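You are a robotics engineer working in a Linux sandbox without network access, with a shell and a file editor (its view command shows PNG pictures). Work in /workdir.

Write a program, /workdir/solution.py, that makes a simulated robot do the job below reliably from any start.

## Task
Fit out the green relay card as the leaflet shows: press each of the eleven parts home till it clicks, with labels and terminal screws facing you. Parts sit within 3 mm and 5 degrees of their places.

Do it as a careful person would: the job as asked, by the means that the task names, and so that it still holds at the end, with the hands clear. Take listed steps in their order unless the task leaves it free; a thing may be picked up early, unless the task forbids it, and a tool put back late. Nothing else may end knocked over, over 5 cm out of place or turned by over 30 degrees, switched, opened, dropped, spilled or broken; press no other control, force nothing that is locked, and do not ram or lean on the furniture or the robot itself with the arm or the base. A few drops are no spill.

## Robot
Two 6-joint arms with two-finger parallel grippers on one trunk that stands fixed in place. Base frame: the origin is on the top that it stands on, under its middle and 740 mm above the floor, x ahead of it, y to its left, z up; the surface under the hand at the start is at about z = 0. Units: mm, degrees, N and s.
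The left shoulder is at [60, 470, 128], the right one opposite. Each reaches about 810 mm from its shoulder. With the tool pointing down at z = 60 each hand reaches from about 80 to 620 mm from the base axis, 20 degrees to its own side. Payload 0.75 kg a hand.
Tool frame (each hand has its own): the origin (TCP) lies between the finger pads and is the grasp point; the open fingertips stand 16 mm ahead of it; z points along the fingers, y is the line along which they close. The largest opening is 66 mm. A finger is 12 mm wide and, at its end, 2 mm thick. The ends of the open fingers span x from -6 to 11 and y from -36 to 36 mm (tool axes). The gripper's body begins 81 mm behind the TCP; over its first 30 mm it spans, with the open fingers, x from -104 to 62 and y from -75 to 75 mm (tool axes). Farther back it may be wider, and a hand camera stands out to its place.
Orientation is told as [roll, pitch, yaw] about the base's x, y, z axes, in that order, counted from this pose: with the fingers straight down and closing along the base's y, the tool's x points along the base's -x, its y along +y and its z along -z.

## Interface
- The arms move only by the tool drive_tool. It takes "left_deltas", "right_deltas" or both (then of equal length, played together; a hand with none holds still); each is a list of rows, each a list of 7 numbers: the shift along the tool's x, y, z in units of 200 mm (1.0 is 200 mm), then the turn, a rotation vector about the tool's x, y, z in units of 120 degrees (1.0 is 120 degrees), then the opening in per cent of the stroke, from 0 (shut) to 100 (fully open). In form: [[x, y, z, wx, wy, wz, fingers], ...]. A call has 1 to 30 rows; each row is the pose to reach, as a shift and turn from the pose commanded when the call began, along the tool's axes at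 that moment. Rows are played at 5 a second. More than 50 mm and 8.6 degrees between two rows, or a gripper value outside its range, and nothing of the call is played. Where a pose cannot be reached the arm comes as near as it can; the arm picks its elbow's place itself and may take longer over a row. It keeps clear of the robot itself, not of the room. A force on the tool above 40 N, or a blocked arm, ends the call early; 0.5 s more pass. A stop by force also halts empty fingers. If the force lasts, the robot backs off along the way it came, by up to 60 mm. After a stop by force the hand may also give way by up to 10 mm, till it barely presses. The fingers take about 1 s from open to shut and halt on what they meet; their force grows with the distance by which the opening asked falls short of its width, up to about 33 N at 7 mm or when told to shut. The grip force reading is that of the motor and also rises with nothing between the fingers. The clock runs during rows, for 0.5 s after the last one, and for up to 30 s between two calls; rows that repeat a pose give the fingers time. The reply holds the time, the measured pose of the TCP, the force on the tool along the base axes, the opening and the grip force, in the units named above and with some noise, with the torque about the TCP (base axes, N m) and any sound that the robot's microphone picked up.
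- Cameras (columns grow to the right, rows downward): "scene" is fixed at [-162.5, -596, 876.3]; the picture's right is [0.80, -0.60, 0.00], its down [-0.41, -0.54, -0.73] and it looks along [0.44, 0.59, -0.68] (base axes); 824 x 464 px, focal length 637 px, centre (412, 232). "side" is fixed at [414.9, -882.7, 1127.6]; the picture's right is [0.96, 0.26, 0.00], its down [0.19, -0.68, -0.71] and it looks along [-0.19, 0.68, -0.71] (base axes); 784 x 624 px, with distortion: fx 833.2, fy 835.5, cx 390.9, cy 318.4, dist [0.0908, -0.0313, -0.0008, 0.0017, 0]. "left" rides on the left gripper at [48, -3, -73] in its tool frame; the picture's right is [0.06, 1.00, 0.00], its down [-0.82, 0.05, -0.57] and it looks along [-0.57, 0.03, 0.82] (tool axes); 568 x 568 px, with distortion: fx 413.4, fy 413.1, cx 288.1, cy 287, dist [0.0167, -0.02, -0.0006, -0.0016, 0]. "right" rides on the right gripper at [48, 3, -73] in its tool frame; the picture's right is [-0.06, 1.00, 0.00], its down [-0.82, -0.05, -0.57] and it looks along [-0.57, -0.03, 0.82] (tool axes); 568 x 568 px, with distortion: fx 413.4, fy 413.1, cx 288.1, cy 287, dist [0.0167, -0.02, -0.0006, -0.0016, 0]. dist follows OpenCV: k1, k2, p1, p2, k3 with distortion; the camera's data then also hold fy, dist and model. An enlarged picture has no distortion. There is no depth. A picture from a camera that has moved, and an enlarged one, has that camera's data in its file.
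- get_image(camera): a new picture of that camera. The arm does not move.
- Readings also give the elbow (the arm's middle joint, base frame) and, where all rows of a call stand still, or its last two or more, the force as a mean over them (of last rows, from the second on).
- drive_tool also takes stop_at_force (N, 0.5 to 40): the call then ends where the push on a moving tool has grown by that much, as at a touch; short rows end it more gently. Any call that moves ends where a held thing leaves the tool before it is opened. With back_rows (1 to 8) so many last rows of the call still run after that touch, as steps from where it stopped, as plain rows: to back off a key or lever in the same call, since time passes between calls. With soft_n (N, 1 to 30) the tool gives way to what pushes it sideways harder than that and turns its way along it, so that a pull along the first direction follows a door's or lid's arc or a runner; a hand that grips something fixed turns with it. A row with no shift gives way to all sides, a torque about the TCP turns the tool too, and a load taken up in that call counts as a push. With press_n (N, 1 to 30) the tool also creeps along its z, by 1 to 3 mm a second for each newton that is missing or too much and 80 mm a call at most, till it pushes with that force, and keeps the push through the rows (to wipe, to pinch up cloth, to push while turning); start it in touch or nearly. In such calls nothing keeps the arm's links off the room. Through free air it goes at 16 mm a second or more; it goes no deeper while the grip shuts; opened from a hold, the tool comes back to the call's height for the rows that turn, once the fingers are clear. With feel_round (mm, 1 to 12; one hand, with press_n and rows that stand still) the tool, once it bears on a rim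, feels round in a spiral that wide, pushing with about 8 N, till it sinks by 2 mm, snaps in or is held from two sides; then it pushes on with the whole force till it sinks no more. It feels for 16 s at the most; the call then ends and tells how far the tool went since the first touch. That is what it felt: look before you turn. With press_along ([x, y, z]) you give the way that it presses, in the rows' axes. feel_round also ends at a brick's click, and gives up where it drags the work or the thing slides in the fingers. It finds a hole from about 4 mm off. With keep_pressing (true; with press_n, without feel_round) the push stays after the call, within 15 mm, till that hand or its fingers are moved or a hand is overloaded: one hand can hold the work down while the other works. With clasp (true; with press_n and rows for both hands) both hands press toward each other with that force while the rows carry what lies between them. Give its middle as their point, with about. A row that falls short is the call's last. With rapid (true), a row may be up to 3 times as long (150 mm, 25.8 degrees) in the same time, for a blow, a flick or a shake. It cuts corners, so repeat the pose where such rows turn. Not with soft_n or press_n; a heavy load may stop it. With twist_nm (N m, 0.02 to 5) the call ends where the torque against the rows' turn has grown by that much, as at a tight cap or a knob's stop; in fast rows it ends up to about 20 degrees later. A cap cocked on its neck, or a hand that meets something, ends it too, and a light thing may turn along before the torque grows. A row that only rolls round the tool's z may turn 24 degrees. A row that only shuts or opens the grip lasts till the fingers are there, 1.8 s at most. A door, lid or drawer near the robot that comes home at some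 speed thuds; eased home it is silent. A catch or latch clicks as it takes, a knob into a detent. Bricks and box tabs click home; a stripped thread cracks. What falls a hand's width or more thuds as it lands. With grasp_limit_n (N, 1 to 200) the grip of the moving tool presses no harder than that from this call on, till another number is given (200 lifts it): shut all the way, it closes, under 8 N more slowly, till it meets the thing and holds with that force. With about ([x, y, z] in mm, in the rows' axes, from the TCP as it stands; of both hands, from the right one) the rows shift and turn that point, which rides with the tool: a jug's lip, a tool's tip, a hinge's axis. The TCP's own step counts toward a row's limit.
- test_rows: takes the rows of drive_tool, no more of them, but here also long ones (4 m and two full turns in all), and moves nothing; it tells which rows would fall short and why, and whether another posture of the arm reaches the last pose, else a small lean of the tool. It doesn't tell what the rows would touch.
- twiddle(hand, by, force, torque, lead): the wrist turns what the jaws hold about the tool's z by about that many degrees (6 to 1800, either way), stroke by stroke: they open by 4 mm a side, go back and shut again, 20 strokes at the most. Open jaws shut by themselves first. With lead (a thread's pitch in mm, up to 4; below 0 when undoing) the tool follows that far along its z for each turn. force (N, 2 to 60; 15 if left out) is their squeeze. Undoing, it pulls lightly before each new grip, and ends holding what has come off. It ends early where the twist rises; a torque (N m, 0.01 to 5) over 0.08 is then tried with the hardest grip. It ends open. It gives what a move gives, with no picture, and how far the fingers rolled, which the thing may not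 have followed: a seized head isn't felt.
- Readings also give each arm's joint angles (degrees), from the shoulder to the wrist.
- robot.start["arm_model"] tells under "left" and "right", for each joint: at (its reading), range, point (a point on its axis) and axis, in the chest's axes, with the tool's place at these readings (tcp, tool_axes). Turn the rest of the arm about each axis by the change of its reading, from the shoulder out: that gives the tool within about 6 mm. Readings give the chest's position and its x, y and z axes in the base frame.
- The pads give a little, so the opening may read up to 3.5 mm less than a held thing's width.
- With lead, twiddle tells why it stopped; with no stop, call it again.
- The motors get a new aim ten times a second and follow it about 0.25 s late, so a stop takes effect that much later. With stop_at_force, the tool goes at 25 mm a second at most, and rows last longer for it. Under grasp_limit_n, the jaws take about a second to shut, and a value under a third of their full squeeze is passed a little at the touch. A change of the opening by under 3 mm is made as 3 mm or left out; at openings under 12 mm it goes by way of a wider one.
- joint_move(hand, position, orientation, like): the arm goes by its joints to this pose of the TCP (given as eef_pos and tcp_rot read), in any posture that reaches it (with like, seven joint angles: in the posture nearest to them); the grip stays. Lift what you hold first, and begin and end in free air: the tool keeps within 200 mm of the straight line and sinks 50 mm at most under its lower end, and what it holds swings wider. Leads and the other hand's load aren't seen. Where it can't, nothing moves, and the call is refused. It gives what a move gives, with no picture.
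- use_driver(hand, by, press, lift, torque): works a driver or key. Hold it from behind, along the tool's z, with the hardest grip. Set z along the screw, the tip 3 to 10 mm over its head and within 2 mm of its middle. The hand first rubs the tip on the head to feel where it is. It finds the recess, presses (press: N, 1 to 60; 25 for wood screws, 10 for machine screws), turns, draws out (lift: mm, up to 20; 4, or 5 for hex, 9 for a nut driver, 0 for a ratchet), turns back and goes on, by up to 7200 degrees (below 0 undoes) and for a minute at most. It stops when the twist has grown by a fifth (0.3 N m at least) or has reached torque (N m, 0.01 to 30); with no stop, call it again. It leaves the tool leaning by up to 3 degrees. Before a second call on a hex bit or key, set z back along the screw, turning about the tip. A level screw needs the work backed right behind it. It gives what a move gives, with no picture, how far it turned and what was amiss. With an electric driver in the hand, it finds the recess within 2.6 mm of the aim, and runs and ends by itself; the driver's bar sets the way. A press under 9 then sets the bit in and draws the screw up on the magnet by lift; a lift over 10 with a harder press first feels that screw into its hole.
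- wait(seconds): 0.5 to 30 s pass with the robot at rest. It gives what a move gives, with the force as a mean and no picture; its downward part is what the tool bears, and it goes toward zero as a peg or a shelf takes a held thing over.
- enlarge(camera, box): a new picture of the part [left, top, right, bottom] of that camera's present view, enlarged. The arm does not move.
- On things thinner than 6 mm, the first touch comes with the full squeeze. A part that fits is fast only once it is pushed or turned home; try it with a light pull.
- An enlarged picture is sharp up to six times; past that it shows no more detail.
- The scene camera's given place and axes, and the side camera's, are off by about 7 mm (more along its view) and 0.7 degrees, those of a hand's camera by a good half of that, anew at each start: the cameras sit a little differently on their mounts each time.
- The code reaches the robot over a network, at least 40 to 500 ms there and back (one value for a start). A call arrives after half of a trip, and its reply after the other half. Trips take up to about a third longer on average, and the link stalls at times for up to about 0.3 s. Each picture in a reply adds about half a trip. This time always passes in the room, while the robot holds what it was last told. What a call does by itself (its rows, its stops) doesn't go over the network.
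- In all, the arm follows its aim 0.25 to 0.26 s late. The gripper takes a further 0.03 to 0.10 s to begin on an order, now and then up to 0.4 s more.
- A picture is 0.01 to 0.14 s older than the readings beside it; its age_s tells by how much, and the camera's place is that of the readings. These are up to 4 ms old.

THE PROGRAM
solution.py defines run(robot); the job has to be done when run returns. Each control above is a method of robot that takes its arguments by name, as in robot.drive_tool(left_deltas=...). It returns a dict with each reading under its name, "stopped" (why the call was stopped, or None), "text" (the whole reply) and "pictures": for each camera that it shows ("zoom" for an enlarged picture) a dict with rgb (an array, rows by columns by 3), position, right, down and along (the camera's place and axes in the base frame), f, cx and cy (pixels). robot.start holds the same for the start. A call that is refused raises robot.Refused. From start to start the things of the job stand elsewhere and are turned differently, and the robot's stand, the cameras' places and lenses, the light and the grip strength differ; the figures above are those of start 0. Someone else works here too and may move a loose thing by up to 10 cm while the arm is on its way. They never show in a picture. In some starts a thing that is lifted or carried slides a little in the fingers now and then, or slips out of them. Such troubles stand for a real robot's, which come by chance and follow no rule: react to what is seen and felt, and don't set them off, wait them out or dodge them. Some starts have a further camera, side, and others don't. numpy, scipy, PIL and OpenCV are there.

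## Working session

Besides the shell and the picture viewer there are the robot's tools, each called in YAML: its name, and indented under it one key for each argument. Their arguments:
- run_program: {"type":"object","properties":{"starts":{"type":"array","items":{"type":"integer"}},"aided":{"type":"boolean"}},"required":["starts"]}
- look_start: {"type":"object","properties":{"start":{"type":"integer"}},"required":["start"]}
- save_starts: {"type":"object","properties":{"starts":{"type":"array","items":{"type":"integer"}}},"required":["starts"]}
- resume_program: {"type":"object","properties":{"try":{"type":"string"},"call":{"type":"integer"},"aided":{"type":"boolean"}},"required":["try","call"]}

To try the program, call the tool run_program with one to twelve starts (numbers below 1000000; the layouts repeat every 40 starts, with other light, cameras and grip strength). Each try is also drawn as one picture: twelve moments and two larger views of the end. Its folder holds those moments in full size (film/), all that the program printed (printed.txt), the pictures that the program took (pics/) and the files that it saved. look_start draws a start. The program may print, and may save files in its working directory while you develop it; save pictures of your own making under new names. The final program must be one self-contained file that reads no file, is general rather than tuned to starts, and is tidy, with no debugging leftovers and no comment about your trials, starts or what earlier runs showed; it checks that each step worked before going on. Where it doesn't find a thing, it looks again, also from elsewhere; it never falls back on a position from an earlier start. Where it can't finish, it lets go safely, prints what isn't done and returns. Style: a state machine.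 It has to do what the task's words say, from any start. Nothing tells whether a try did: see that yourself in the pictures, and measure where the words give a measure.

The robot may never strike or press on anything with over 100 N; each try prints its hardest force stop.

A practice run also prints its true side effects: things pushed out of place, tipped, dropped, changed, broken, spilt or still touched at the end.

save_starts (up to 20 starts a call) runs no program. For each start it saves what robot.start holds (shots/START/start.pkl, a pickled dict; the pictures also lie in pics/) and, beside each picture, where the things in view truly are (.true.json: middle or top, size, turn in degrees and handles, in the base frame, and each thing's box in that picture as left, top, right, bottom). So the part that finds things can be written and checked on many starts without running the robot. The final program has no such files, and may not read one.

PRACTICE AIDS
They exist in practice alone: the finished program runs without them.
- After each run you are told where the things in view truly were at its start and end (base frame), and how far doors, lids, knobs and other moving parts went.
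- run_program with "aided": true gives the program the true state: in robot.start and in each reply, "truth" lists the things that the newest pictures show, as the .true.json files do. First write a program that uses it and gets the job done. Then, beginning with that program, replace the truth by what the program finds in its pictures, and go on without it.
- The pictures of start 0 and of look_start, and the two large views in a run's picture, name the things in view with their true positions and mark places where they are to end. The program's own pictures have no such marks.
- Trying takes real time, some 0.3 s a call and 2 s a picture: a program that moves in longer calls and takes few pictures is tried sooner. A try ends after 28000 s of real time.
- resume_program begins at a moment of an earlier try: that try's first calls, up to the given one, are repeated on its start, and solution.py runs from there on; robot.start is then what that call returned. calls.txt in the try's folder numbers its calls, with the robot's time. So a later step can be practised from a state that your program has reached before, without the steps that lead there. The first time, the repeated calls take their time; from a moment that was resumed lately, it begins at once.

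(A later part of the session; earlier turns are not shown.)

View /workdir/v/a.png

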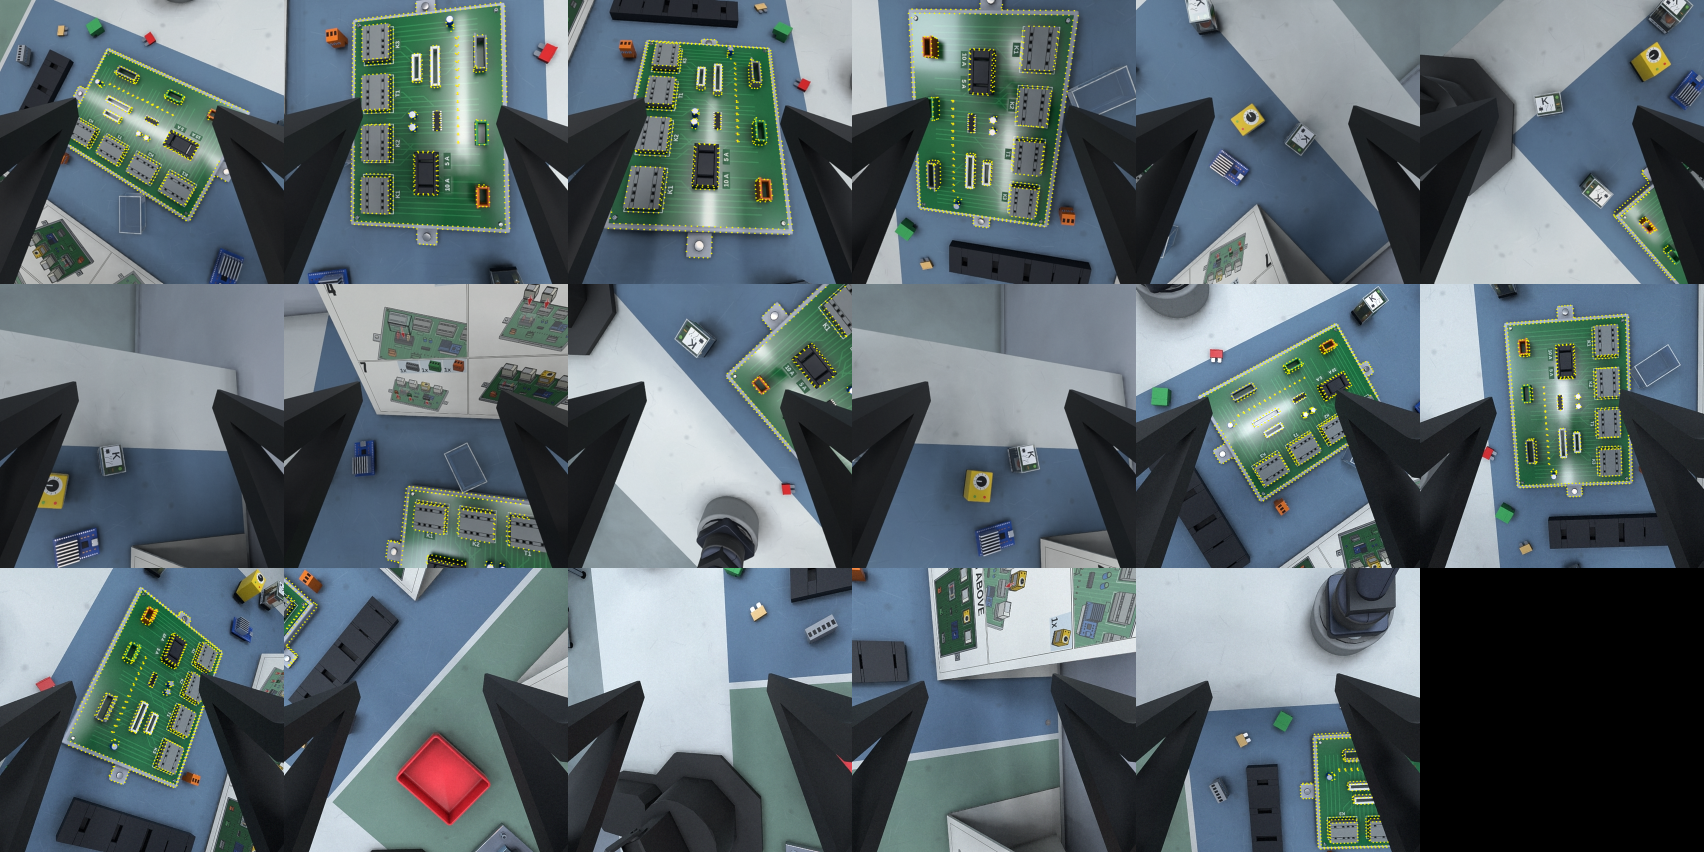

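run_program:
  starts: [1,8,13,16,19,22,26,30,37,39]
  aided: true

```text
start 1: the program ran to its end; ended at 74 s after 36 calls; force stops 0; side effects: none; picture: runs/015_start1/film.png
truly, at the start (base frame, mm): plug-in relay middle [94.0, 122.0, 21.0], turned -151.0 degrees; plug-in relay middle [506.0, 343.0, 21.0], turned 137.0 degrees; plug-in relay middle [385.0, 85.0, 21.0], turned 112.0 degrees; timer module middle [170.0, 350.0, 24.0], turned -11.0 degrees; processor module middle [151.0, 246.0, 11.0], turned 71.0 degrees; orange terminal block middle [353.0, -188.0, 12.0], turned 48.0 degrees; green terminal block middle [414.0, -4.0, 8.0], turned 122.0 degrees; grey terminal block middle [304.0, -209.0, 12.0], turned 82.0 degrees; red fuse middle [271.0, -74.0, 4.0], turned -176.0 degrees; beige fuse middle [358.0, -66.0, 3.0], turned 14.0 degrees; fuse cover middle [425.0, -213.0, 16.0], turned -122.0 degrees; parts holder middle [310.0, -135.0, 7.0], turned -90.0 degrees; leaflet middle [541.0, 70.0, 133.0], turned -90.0 degrees; scrap tray middle [280.0, -365.0, 15.0], turned -90.0 degrees; clogged element middle [390.0, -440.0, 18.0], turned 90.0 degrees
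truly, at the end (base frame, mm): plug-in relay middle [94.0, 122.0, 21.0], turned -151.0 degrees; plug-in relay middle [506.0, 343.0, 21.0], turned 137.0 degrees; plug-in relay middle [385.0, 85.0, 21.0], turned 112.0 degrees; timer module middle [170.0, 350.0, 24.0], turned -11.0 degrees; processor module middle [151.0, 246.0, 11.0], turned 71.0 degrees; orange terminal block middle [353.0, -188.0, 12.0], turned 48.0 degrees; green terminal block middle [414.0, -4.0, 8.0], turned 122.0 degrees; grey terminal block middle [304.0, -209.0, 12.0], turned 82.0 degrees; red fuse middle [271.0, -74.0, 4.0], turned -176.0 degrees; beige fuse middle [358.0, -66.0, 3.0], turned 14.0 degrees; fuse cover middle [425.0, -213.0, 16.0], turned -122.0 degrees; parts holder middle [310.0, -135.0, 7.0], turned -90.0 degrees; scrap tray middle [280.0, -365.0, 15.0], turned -90.0 degrees; clogged element middle [390.0, -440.0, 18.0], turned 90.0 degrees; leaflet middle [541.0, -560.0, 133.0], turned -90.0 degrees; leaflet middle [541.0, 70.0, 133.0], turned -90.0 degrees
left 4 43 9 78 [ 0.    0.07 -0.    3.61  2.54  0.2 ]
right 12 111 16 136 [-1.49 -0.28  0.28  5.03  1.37 -0.21]
10:24:43 3 [248.85  73.34] [0.29 0.09 0.45 0.06 0.07 0.02]

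start 8: the program ran to its end; ended at 93 s after 41 calls; force stops 0; side effects: none; picture: runs/015_start8/film.png
truly, at the start (base frame, mm): plug-in relay middle [244.0, 485.0, 21.0], turned 52.0 degrees; plug-in relay middle [342.0, 304.0, 21.0], turned 123.0 degrees; plug-in relay middle [202.0, 335.0, 21.0], turned 142.0 degrees; timer module middle [339.0, 371.0, 24.0], turned 164.0 degrees; processor module middle [340.0, 469.0, 11.0], turned 54.0 degrees; orange terminal block middle [126.0, -88.0, 12.0], turned -180.0 degrees; green terminal block middle [407.0, 86.0, 14.0], turned -164.0 degrees; grey terminal block middle [436.0, 230.0, 12.0], turned -21.0 degrees; red fuse middle [246.0, -21.0, 3.0], turned -103.0 degrees; beige fuse middle [445.0, 29.0, 3.0], turned -102.0 degrees; fuse cover middle [174.0, -37.0, 16.0], turned 108.0 degrees; parts holder middle [360.0, -85.0, 7.0], turned -90.0 degrees; leaflet middle [584.0, 99.0, 133.0], turned -93.0 degrees; scrap tray middle [330.0, -315.0, 15.0], turned -90.0 degrees
truly, at the end (base frame, mm): plug-in relay middle [244.0, 485.0, 21.0], turned 52.0 degrees; plug-in relay middle [342.0, 304.0, 21.0], turned 123.0 degrees; plug-in relay middle [202.0, 335.0, 21.0], turned 142.0 degrees; timer module middle [339.0, 371.0, 24.0], turned 164.0 degrees; processor module middle [340.0, 469.0, 11.0], turned 54.0 degrees; orange terminal block middle [126.0, -88.0, 12.0], turned -180.0 degrees; green terminal block middle [407.0, 86.0, 14.0], turned -164.0 degrees; grey terminal block middle [436.0, 230.0, 12.0], turned -21.0 degrees; red fuse middle [246.0, -21.0, 3.0], turned -103.0 degrees; beige fuse middle [445.0, 29.0, 3.0], turned -102.0 degrees; fuse cover middle [174.0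, -37.0, 16.0], turned 108.0 degrees; scrap tray middle [330.0, -315.0, 15.0], turned -90.0 degrees; parts holder middle [360.0, -85.0, 7.0], turned -90.0 degrees; clogged element middle [440.0, -390.0, 18.0], turned 90.0 degrees
left 5 60 11 107 [-0.01  0.28 -0.44 -0.39 -0.35 -2.57]
right 14 139 18 166 [ 0.49  0.29 -0.01 -2.17 -0.15  1.91]
10:25:12 4 [306.89 118.28] [0.28 0.47 0.51 0.28 0.37 0.07]

start 13: the program ran to its end; ended at 80 s after 36 calls; force stops 0; side effects: none; picture: runs/015_start13/film.png
truly, at the start (base frame, mm): plug-in relay middle [300.0, 398.0, 21.0], turned -14.0 degrees; plug-in relay middle [53.0, 206.0, 21.0], turned 63.0 degrees; plug-in relay middle [141.0, 146.0, 21.0], turned 33.0 degrees; timer module middle [303.0, 237.0, 24.0], turned -179.0 degrees; processor module middle [380.0, 250.0, 11.0], turned 83.0 degrees; orange terminal block middle [387.0, -161.0, 17.0], turned 171.0 degrees; green terminal block middle [494.0, -231.0, 12.0], turned -100.0 degrees; grey terminal block middle [124.0, -41.0, 12.0], turned 128.0 degrees; red fuse middle [305.0, -224.0, 3.0], turned -77.0 degrees; beige fuse middle [328.0, -100.0, 3.0], turned 137.0 degrees; fuse cover middle [125.0, -149.0, 16.0], turned -128.0 degrees; parts holder middle [310.0, -135.0, 7.0], turned -90.0 degrees; leaflet middle [541.0, 68.0, 133.0], turned -92.0 degrees; scrap tray middle [280.0, -365.0, 15.0], turned -90.0 degrees
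truly, at the end (base frame, mm): plug-in relay middle [300.0, 398.0, 21.0], turned -14.0 degrees; plug-in relay middle [53.0, 206.0, 21.0], turned 63.0 degrees; plug-in relay middle [141.0, 146.0, 21.0], turned 33.0 degrees; timer module middle [303.0, 237.0, 24.0], turned -179.0 degrees; processor module middle [380.0, 250.0, 11.0], turned 83.0 degrees; orange terminal block middle [387.0, -161.0, 17.0], turned 171.0 degrees; green terminal block middle [494.0, -231.0, 12.0], turned -100.0 degrees; grey terminal block middle [124.0, -41.0, 12.0], turned 128.0 degrees; red fuse middle [305.0, -224.0, 3.0], turned -77.0 degrees; beige fuse middle [328.0, -100.0, 3.0], turned 137.0 degrees; fuse cover middle [125.0, -149.0, 16.0], turned -128.0 degrees; parts holder middle [310.0, -135.0, 7.0], turned -90.0 degrees; scrap tray middle [280.0, -365.0, 15.0], turned -90.0 degrees; clogged element middle [390.0, -440.0, 18.0], turned 90.0 degrees; leaflet middle [541.0, -560.0, 133.0], turned -90.0 degrees; leaflet middle [541.0, 68.0, 133.0], turned -92.0 degrees
left 4 43 9 88 [-0.   -0.21  0.13  0.8  -1.4  -5.17]
right 12 123 16 154 [ 0.6  -0.1  -0.03 -1.29 -1.09 -2.67]
10:24:15 4 [257.34  69.67] [0.31 0.1  0.38 0.13 0.11 0.02]

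start 16: the program ran to its end; ended at 68 s after 36 calls; force stops 0; side effects: none; picture: runs/015_start16/film.png
truly, at the start (base frame, mm): plug-in relay middle [197.0, 392.0, 21.0], turned 145.0 degrees; plug-in relay middle [127.0, 166.0, 21.0], turned 46.0 degrees; plug-in relay middle [405.0, 40.0, 21.0], turned -68.0 degrees; timer module middle [316.0, 256.0, 24.0], turned -37.0 degrees; processor module middle [270.0, 373.0, 11.0], turned -89.0 degrees; orange terminal block middle [325.0, -67.0, 12.0], turned 87.0 degrees; green terminal block middle [100.0, -104.0, 8.0], turned 130.0 degrees; grey terminal block middle [366.0, -7.0, 8.0], turned -83.0 degrees; red fuse middle [358.0, -78.0, 3.0], turned -176.0 degrees; beige fuse middle [173.0, -115.0, 3.0], turned 56.0 degrees; fuse cover middle [170.0, -257.0, 16.0], turned -118.0 degrees; parts holder middle [310.0, -135.0, 7.0], turned -90.0 degrees; leaflet middle [547.0, 93.0, 133.0], turned -89.0 degrees; scrap tray middle [280.0, -365.0, 15.0], turned -90.0 degrees; clogged element middle [390.0, -440.0, 18.0], turned 90.0 degrees
truly, at the end (base frame, mm): plug-in relay middle [197.0, 392.0, 21.0], turned 145.0 degrees; plug-in relay middle [127.0, 166.0, 21.0], turned 46.0 degrees; plug-in relay middle [405.0, 40.0, 21.0], turned -68.0 degrees; timer module middle [316.0, 256.0, 24.0], turned -37.0 degrees; processor module middle [270.0, 373.0, 11.0], turned -89.0 degrees; orange terminal block middle [325.0, -67.0, 12.0], turned 87.0 degrees; green terminal block middle [100.0, -104.0, 8.0], turned 130.0 degrees; grey terminal block middle [366.0, -7.0, 8.0], turned -83.0 degrees; red fuse middle [358.0, -78.0, 3.0], turned -176.0 degrees; beige fuse middle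 [173.0, -115.0, 3.0], turned 56.0 degrees; fuse cover middle [170.0, -257.0, 16.0], turned -118.0 degrees; parts holder middle [310.0, -135.0, 7.0], turned -90.0 degrees; leaflet middle [547.0, 93.0, 133.0], turned -89.0 degrees; scrap tray middle [280.0, -365.0, 15.0], turned -90.0 degrees; clogged element middle [390.0, -440.0, 18.0], turned 90.0 degrees
left 4 40 9 74 [-0.02  0.55 -0.38  4.43 -0.58  0.38]
right 12 104 16 130 [ 0.39  0.41 -0.31 -2.1   1.52  0.83]
10:24:36 3 [251.75  69.53] [0.52 0.09 0.65 0.18 0.26 0.08]

start 19: the program ran to its end; ended at 66 s after 36 calls; force stops 0; side effects: none; picture: runs/015_start19/film.png
truly, at the start (base frame, mm): plug-in relay middle [380.0, 150.0, 21.0], turned -38.0 degrees; plug-in relay middle [195.0, 361.0, 21.0], turned -92.0 degrees; plug-in relay middle [314.0, 365.0, 21.0], turned -178.0 degrees; timer module middle [251.0, 320.0, 24.0], turned 51.0 degrees; processor module middle [311.0, 432.0, 11.0], turned 10.0 degrees; orange terminal block middle [150.0, -77.0, 8.0], turned 134.0 degrees; green terminal block middle [428.0, -195.0, 8.0], turned -106.0 degrees; grey terminal block middle [405.0, -253.0, 12.0], turned 153.0 degrees; red fuse middle [283.0, -161.0, 3.0], turned -114.0 degrees; beige fuse middle [319.0, -67.0, 9.0], turned -27.0 degrees; fuse cover middle [270.0, -245.0, 16.0], turned 26.0 degrees; leaflet middle [526.0, 146.0, 133.0], turned -88.0 degrees; parts holder middle [301.0, -102.0, 7.0], turned -87.0 degrees; scrap tray middle [280.0, -365.0, 15.0], turned -90.0 degrees
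truly, at the end (base frame, mm): plug-in relay middle [380.0, 150.0, 21.0], turned -38.0 degrees; plug-in relay middle [195.0, 361.0, 21.0], turned -92.0 degrees; plug-in relay middle [314.0, 365.0, 21.0], turned -178.0 degrees; timer module middle [251.0, 320.0, 24.0], turned 51.0 degrees; processor module middle [311.0, 432.0, 11.0], turned 10.0 degrees; orange terminal block middle [150.0, -77.0, 8.0], turned 134.0 degrees; green terminal block middle [428.0, -195.0, 8.0], turned -106.0 degrees; grey terminal block middle [405.0, -253.0, 12.0], turned 153.0 degrees; red fuse middle [283.0, -161.0, 3.0], turned -114.0 degrees; beige fuse middle [319.0, -67.0, 9.0], turned -27.0 degrees; fuse cover middle [270.0, -245.0, 16.0], turned 26.0 degrees; parts holder middle [301.0, -102.0, 7.0], turned -87.0 degrees; scrap tray middle [280.0, -365.0, 15.0], turned -90.0 degrees; clogged element middle [390.0, -440.0, 18.0], turned 90.0 degrees; leaflet middle [526.0, 146.0, 133.0], turned -88.0 degrees
left 4 36 9 69 [ 0.   -0.09 -0.46 -4.08 -0.96  1.17]
right 12 99 16 130 [-0.9  -0.28  0.38  0.6  -0.5  -3.88]
10:24:39 3 [260.53  67.64] [0.09 0.14 0.36 0.1  0.1  0.05]

start 22: the program ran to its end; ended at 73 s after 38 calls; force stops 0; side effects: none; picture: runs/015_start22/film.png
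truly, at the start (base frame, mm): plug-in relay middle [232.0, 252.0, 21.0], turned -38.0 degrees; plug-in relay middle [356.0, 233.0, 21.0], turned 100.0 degrees; plug-in relay middle [89.0, 231.0, 21.0], turned 83.0 degrees; timer module middle [332.0, 432.0, 24.0], turned -66.0 degrees; processor module middle [460.0, 346.0, 11.0], turned -157.0 degrees; orange terminal block middle [328.0, -213.0, 12.0], turned -108.0 degrees; green terminal block middle [116.0, -86.0, 8.0], turned 59.0 degrees; grey terminal block middle [323.0, -84.0, 8.0], turned 50.0 degrees; red fuse middle [144.0, -77.0, 3.0], turned 157.0 degrees; beige fuse middle [379.0, -39.0, 3.0], turned 26.0 degrees; fuse cover middle [423.0, -269.0, 16.0], turned 40.0 degrees; leaflet middle [526.0, 63.0, 133.0], turned -89.0 degrees; parts holder middle [310.0, -135.0, 7.0], turned -90.0 degrees; scrap tray middle [280.0, -365.0, 15.0], turned -90.0 degrees
truly, at the end (base frame, mm): plug-in relay middle [232.0, 252.0, 21.0], turned -38.0 degrees; plug-in relay middle [356.0, 233.0, 21.0], turned 100.0 degrees; plug-in relay middle [89.0, 231.0, 21.0], turned 83.0 degrees; timer module middle [332.0, 432.0, 24.0], turned -66.0 degrees; processor module middle [460.0, 346.0, 11.0], turned -157.0 degrees; orange terminal block middle [328.0, -213.0, 12.0], turned -108.0 degrees; green terminal block middle [116.0, -86.0, 8.0], turned 59.0 degrees; grey terminal block middle [323.0, -84.0, 8.0], turned 50.0 degrees; red fuse middle [144.0, -77.0, 3.0], turned 157.0 degrees; beige fuse middle [379.0, -39.0, 3.0], turned 26.0 degrees; fuse cover middle [423.0, -269.0, 16.0], turned 40.0 degrees; parts holder middle [310.0, -135.0, 7.0], turned -90.0 degrees; leaflet middle [526.0, 63.0, 133.0],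 turned -89.0 degrees; scrap tray middle [280.0, -365.0, 15.0], turned -90.0 degrees; clogged element middle [390.0, -440.0, 18.0], turned 90.0 degrees; leaflet middle [541.0, -560.0, 133.0], turned -90.0 degrees
left 4 42 10 85 [-0.    0.03  0.01  2.86 -0.25  0.94]
right 13 118 17 151 [ 1.08  0.04 -0.43 -2.1  -0.73 -0.04]
10:24:11 4 [254.63  71.18] [0.25 0.18 0.43 0.07 0.26 0.05]

start 26: the program ran to its end; ended at 85 s after 38 calls; force stops 0; side effects: none; picture: runs/015_start26/film.png
truly, at the start (base frame, mm): plug-in relay middle [368.0, 91.0, 21.0], turned -33.0 degrees; plug-in relay middle [212.0, 299.0, 21.0], turned -84.0 degrees; plug-in relay middle [157.0, 262.0, 21.0], turned 61.0 degrees; timer module middle [336.0, 252.0, 24.0], turned 34.0 degrees; processor module middle [282.0, 407.0, 11.0], turned 4.0 degrees; orange terminal block middle [463.0, -223.0, 12.0], turned -150.0 degrees; green terminal block middle [243.0, -68.0, 12.0], turned -165.0 degrees; grey terminal block middle [315.0, -206.0, 12.0], turned 34.0 degrees; red fuse middle [207.0, -249.0, 3.0], turned -4.0 degrees; beige fuse middle [69.0, -76.0, 3.0], turned -47.0 degrees; fuse cover middle [391.0, -47.0, 16.0], turned -18.0 degrees; parts holder middle [310.0, -135.0, 7.0], turned -90.0 degrees; leaflet middle [544.0, 135.0, 133.0], turned -90.0 degrees; scrap tray middle [280.0, -365.0, 15.0], turned -90.0 degrees; clogged element middle [390.0, -440.0, 18.0], turned 90.0 degrees
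truly, at the end (base frame, mm): plug-in relay middle [368.0, 91.0, 21.0], turned -33.0 degrees; plug-in relay middle [212.0, 299.0, 21.0], turned -84.0 degrees; plug-in relay middle [157.0, 262.0, 21.0], turned 61.0 degrees; timer module middle [336.0, 252.0, 24.0], turned 34.0 degrees; processor module middle [282.0, 407.0, 11.0], turned 4.0 degrees; orange terminal block middle [463.0, -223.0, 12.0], turned -150.0 degrees; green terminal block middle [243.0, -68.0, 12.0], turned -165.0 degrees; grey terminal block middle [315.0, -206.0, 12.0], turned 34.0 degrees; red fuse middle [207.0, -249.0, 3.0], turned -4.0 degrees; beige fuse middle [69.0, -76.0, 3.0], turned -47.0 degrees; fuse cover middle [391.0, -47.0, 16.0], turned -18.0 degrees; parts holder middle [310.0, -135.0, 7.0], turned -90.0 degrees; scrap tray middle [280.0, -365.0, 15.0], turned -90.0 degrees; clogged element middle [390.0, -440.0, 18.0], turned 90.0 degrees; leaflet middle [544.0, 135.0, 133.0], turned -90.0 degrees; leaflet middle [541.0, -560.0, 133.0], turned -90.0 degrees
left 4 41 10 85 [-0.   -0.08 -0.49 -2.65 -1.15  1.24]
right 13 117 17 147 [-0.47  0.05 -0.02  0.14 -0.47 -4.88]
10:25:39 3 [261.55  68.28] [0.3  0.1  0.45 0.16 0.16 0.06]

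start 30: the program ran to its end; ended at 62 s after 36 calls; force stops 0; side effects: none; picture: runs/015_start30/film.png
truly, at the start (base frame, mm): plug-in relay middle [254.0, 399.0, 21.0], turned 115.0 degrees; plug-in relay middle [394.0, 92.0, 21.0], turned -165.0 degrees; plug-in relay middle [389.0, 11.0, 21.0], turned 59.0 degrees; timer module middle [101.0, 308.0, 24.0], turned 63.0 degrees; processor module middle [271.0, 258.0, 11.0], turned -158.0 degrees; orange terminal block middle [133.0, -113.0, 12.0], turned 138.0 degrees; green terminal block middle [135.0, -13.0, 8.0], turned -44.0 degrees; grey terminal block middle [81.0, -197.0, 12.0], turned 1.0 degrees; red fuse middle [254.0, -76.0, 7.0], turned 89.0 degrees; beige fuse middle [147.0, -144.0, 10.0], turned -83.0 degrees; fuse cover middle [114.0, -53.0, 16.0], turned -153.0 degrees; clogged element middle [390.0, -440.0, 18.0], turned 90.0 degrees; leaflet middle [541.0, -560.0, 133.0], turned -90.0 degrees; scrap tray middle [280.0, -365.0, 15.0], turned -90.0 degrees; leaflet middle [546.0, 74.0, 133.0], turned -89.0 degrees; parts holder middle [310.0, -135.0, 7.0], turned -90.0 degrees
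truly, at the end (base frame, mm): plug-in relay middle [254.0, 399.0, 21.0], turned 115.0 degrees; plug-in relay middle [394.0, 92.0, 21.0], turned -165.0 degrees; plug-in relay middle [389.0, 11.0, 21.0], turned 59.0 degrees; timer module middle [101.0, 308.0, 24.0], turned 63.0 degrees; processor module middle [271.0, 258.0, 11.0], turned -158.0 degrees; orange terminal block middle [133.0, -113.0, 12.0], turned 138.0 degrees; green terminal block middle [135.0, -13.0, 8.0], turned -44.0 degrees; grey terminal block middle [81.0, -197.0, 12.0], turned 1.0 degrees; red fuse middle [254.0, -76.0, 7.0], turned 89.0 degrees; beige fuse middle [147.0, -144.0, 10.0], turned -83.0 degrees; fuse cover middle [114.0, -53.0, 16.0], turned -153.0 degrees; parts holder middle [310.0, -135.0, 7.0], turned -90.0 degrees; leaflet middle [546.0, 74.0, 133.0], turned -89.0 degrees; scrap tray middle [280.0, -365.0, 15.0], turned -90.0 degrees; leaflet middle [541.0, -560.0, 133.0], turned -90.0 degrees
left 4 34 9 68 [ 0.   -0.01  0.11  2.4   0.81 -0.08]
right 12 97 16 125 [ 1.18  0.15  0.37 -1.66 -2.94 -0.15]
10:25:10 3 [254.78  71.74] [0.24 0.37 0.85 0.22 0.21 0.08]

start 37: the program ran to its end; ended at 73 s after 36 calls; force stops 0; side effects: none; picture: runs/015_start37/film.png
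truly, at the start (base frame, mm): plug-in relay middle [145.0, 278.0, 21.0], turned 0.0 degrees; plug-in relay middle [195.0, 363.0, 21.0], turned 156.0 degrees; plug-in relay middle [387.0, 170.0, 21.0], turned -180.0 degrees; timer module middle [144.0, 127.0, 24.0], turned 166.0 degrees; processor module middle [379.0, 401.0, 11.0], turned -147.0 degrees; orange terminal block middle [214.0, -265.0, 12.0], turned -53.0 degrees; green terminal block middle [319.0, -70.0, 8.0], turned -180.0 degrees; grey terminal block middle [360.0, -40.0, 12.0], turned -65.0 degrees; red fuse middle [437.0, -243.0, 3.0], turned 29.0 degrees; beige fuse middle [398.0, 89.0, 3.0], turned 109.0 degrees; fuse cover middle [117.0, -93.0, 16.0], turned 106.0 degrees; parts holder middle [310.0, -135.0, 7.0], turned -90.0 degrees; leaflet middle [541.0, 70.0, 133.0], turned -90.0 degrees; scrap tray middle [280.0, -365.0, 15.0], turned -90.0 degrees; clogged element middle [390.0, -440.0, 18.0], turned 90.0 degrees
truly, at the end (base frame, mm): plug-in relay middle [145.0, 278.0, 21.0], turned 0.0 degrees; plug-in relay middle [195.0, 363.0, 21.0], turned 156.0 degrees; plug-in relay middle [387.0, 170.0, 21.0], turned -180.0 degrees; timer module middle [144.0, 127.0, 24.0], turned 166.0 degrees; processor module middle [379.0, 401.0, 11.0], turned -147.0 degrees; orange terminal block middle [214.0, -265.0, 12.0], turned -53.0 degrees; green terminal block middle [319.0, -70.0, 8.0], turned -180.0 degrees; grey terminal block middle [360.0, -40.0, 12.0], turned -65.0 degrees; red fuse middle [437.0, -243.0, 3.0], turned 29.0 degrees; beige fuse middle [398.0, 89.0, 3.0], turned 109.0 degrees; fuse cover middle [117.0, -93.0, 16.0], turned 106.0 degrees; parts holder middle [310.0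, -135.0, 7.0], turned -90.0 degrees; leaflet middle [541.0, 70.0, 133.0], turned -90.0 degrees; scrap tray middle [280.0, -365.0, 15.0], turned -90.0 degrees; clogged element middle [390.0, -440.0, 18.0], turned 90.0 degrees; leaflet middle [541.0, -560.0, 133.0], turned -90.0 degrees
left 4 43 9 81 [-0.   -0.41  0.2  -2.65  0.14  1.87]
right 12 114 16 143 [-0.17 -0.49  0.23  1.1  -1.94 -0.47]
10:24:03 5 [259.2  70.5] [0.26 0.08 0.76 0.17 0.2  0.08]

start 39: the program ran to its end; ended at 74 s after 39 calls; force stops 0; side effects: none; picture: runs/015_start39/film.png
truly, at the start (base frame, mm): plug-in relay middle [446.0, 404.0, 21.0], turned -132.0 degrees; plug-in relay middle [218.0, 367.0, 21.0], turned -121.0 degrees; plug-in relay middle [164.0, 302.0, 21.0], turned 175.0 degrees; timer module middle [403.0, 345.0, 24.0], turned -32.0 degrees; processor module middle [272.0, 477.0, 11.0], turned -9.0 degrees; orange terminal block middle [406.0, 64.0, 8.0], turned -8.0 degrees; green terminal block middle [127.0, 5.0, 8.0], turned 33.0 degrees; grey terminal block middle [188.0, 154.0, 8.0], turned -74.0 degrees; red fuse middle [137.0, -187.0, 3.0], turned -130.0 degrees; beige fuse middle [286.0, -98.0, 3.0], turned 82.0 degrees; fuse cover middle [151.0, 123.0, 16.0], turned 89.0 degrees; clogged element middle [440.0, -390.0, 18.0], turned 90.0 degrees; leaflet middle [591.0, -510.0, 133.0], turned -90.0 degrees; scrap tray middle [330.0, -315.0, 15.0], turned -90.0 degrees; parts holder middle [310.0, -135.0, 7.0], turned -91.0 degrees
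truly, at the end (base frame, mm): plug-in relay middle [446.0, 404.0, 21.0], turned -132.0 degrees; plug-in relay middle [218.0, 367.0, 21.0], turned -121.0 degrees; plug-in relay middle [164.0, 302.0, 21.0], turned 175.0 degrees; timer module middle [403.0, 345.0, 24.0], turned -32.0 degrees; processor module middle [272.0, 477.0, 11.0], turned -9.0 degrees; orange terminal block middle [406.0, 64.0, 8.0], turned -8.0 degrees; green terminal block middle [127.0, 5.0, 8.0], turned 33.0 degrees; grey terminal block middle [188.0, 154.0, 8.0], turned -74.0 degrees; red fuse middle [137.0, -187.0, 3.0], turned -130.0 degrees; beige fuse middle [286.0, -98.0, 3.0], turned 82.0 degrees; fuse cover middle [151.0, 123.0, 16.0], turned 89.0 degrees; parts holder middle [310.0, -135.0, 7.0], turned -91.0 degrees; scrap tray middle [330.0, -315.0, 15.0], turned -90.0 degrees; clogged element middle [440.0, -390.0, 18.0], turned 90.0 degrees
left 4 43 10 90 [ 0.01  0.28 -0.09  0.96 -0.9   0.49]
right 13 123 17 150 [-0.81  0.17 -0.28  1.57  0.82  0.43]
10:24:10 4 [307.93 119.65] [0.42 0.36 0.32 0.17 0.12 0.09]
```

```bash
cd /workdir && ls && wc -l src/*.py dev/*.py && cat solution.py
```

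```text
dev
pics
runs
shots
solution.py
src
start0
v
   81 src/s00_head.py
  186 src/s10_shape.py
   95 src/s20_models.py
   51 src/s25_hand.py
  305 src/s30_vision.py
   74 src/s40_kin.py
   52 src/s45_room.py
  137 src/s50_arm.py
   68 src/s55_calib.py
   83 src/s60_motion.py
   54 src/s65_find.py
  136 src/s70_bench.py
   21 dev/an1.py
   20 dev/an2.py
   18 dev/an3.py
    8 dev/an4.py
   15 dev/an5.py
   11 dev/an6.py
   53 dev/ba.py
   41 dev/ba_card.py
   34 dev/ba_finger.py
   72 dev/ba_parts.py
   51 dev/base0.py
   27 dev/base1.py
   64 dev/ex.py
   19 dev/ov.py
   15 dev/pano.py
   16 dev/t_mount.py
   15 dev/tile.py
   28 dev/tri.py
 1850 total
import sys; sys.path.insert(0,'/workdir/dev')
from ex import *
def run(robot):
    t=time.time(); b=Bench(robot); shots=[]
    b.things=[Thing(LEAFLET,shift(420,y,0)@LEAFLET_SLOPE) for y in(-560,-140,280)]+[Thing(WALL,shift(610,0,0))]
    b.park(b.right)
    try:
        for arm,n,cells in((b.left,4,CELLS[CELLS[:,1]>0]),(b.right,3,CELLS[CELLS[:,1]<=0])):
            b.park(b.other(arm))
            shots+=b.calibrate(arm,n); need=np.ones(len(cells))
            need[np.min([k.distance(cells) for k in b.stand],0)<0]=0
            for s in shots: s.arm.placed(s); need*=1-b.sight(s.arm,s.camera[None],cells)[0]*s.unhidden(cells)
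            print(arm.side,len(shots),round(time.time()-t),end=' ')
            shots+=list(b.scan(arm,cells,need)); print(len(shots),round(time.time()-t),arm.offsets/DEG)
    finally:
        for a in b.arms: a.robot=None
        for s in shots: s.pictures[0]._blurred={}
        pickle.dump((b,shots),open('survey.pkl','wb'))
        print(time.strftime('%X'),round(time.process_time()),b.card[:2,3],np.abs(np.array(b.calibration.misses)*U).max(0))
```

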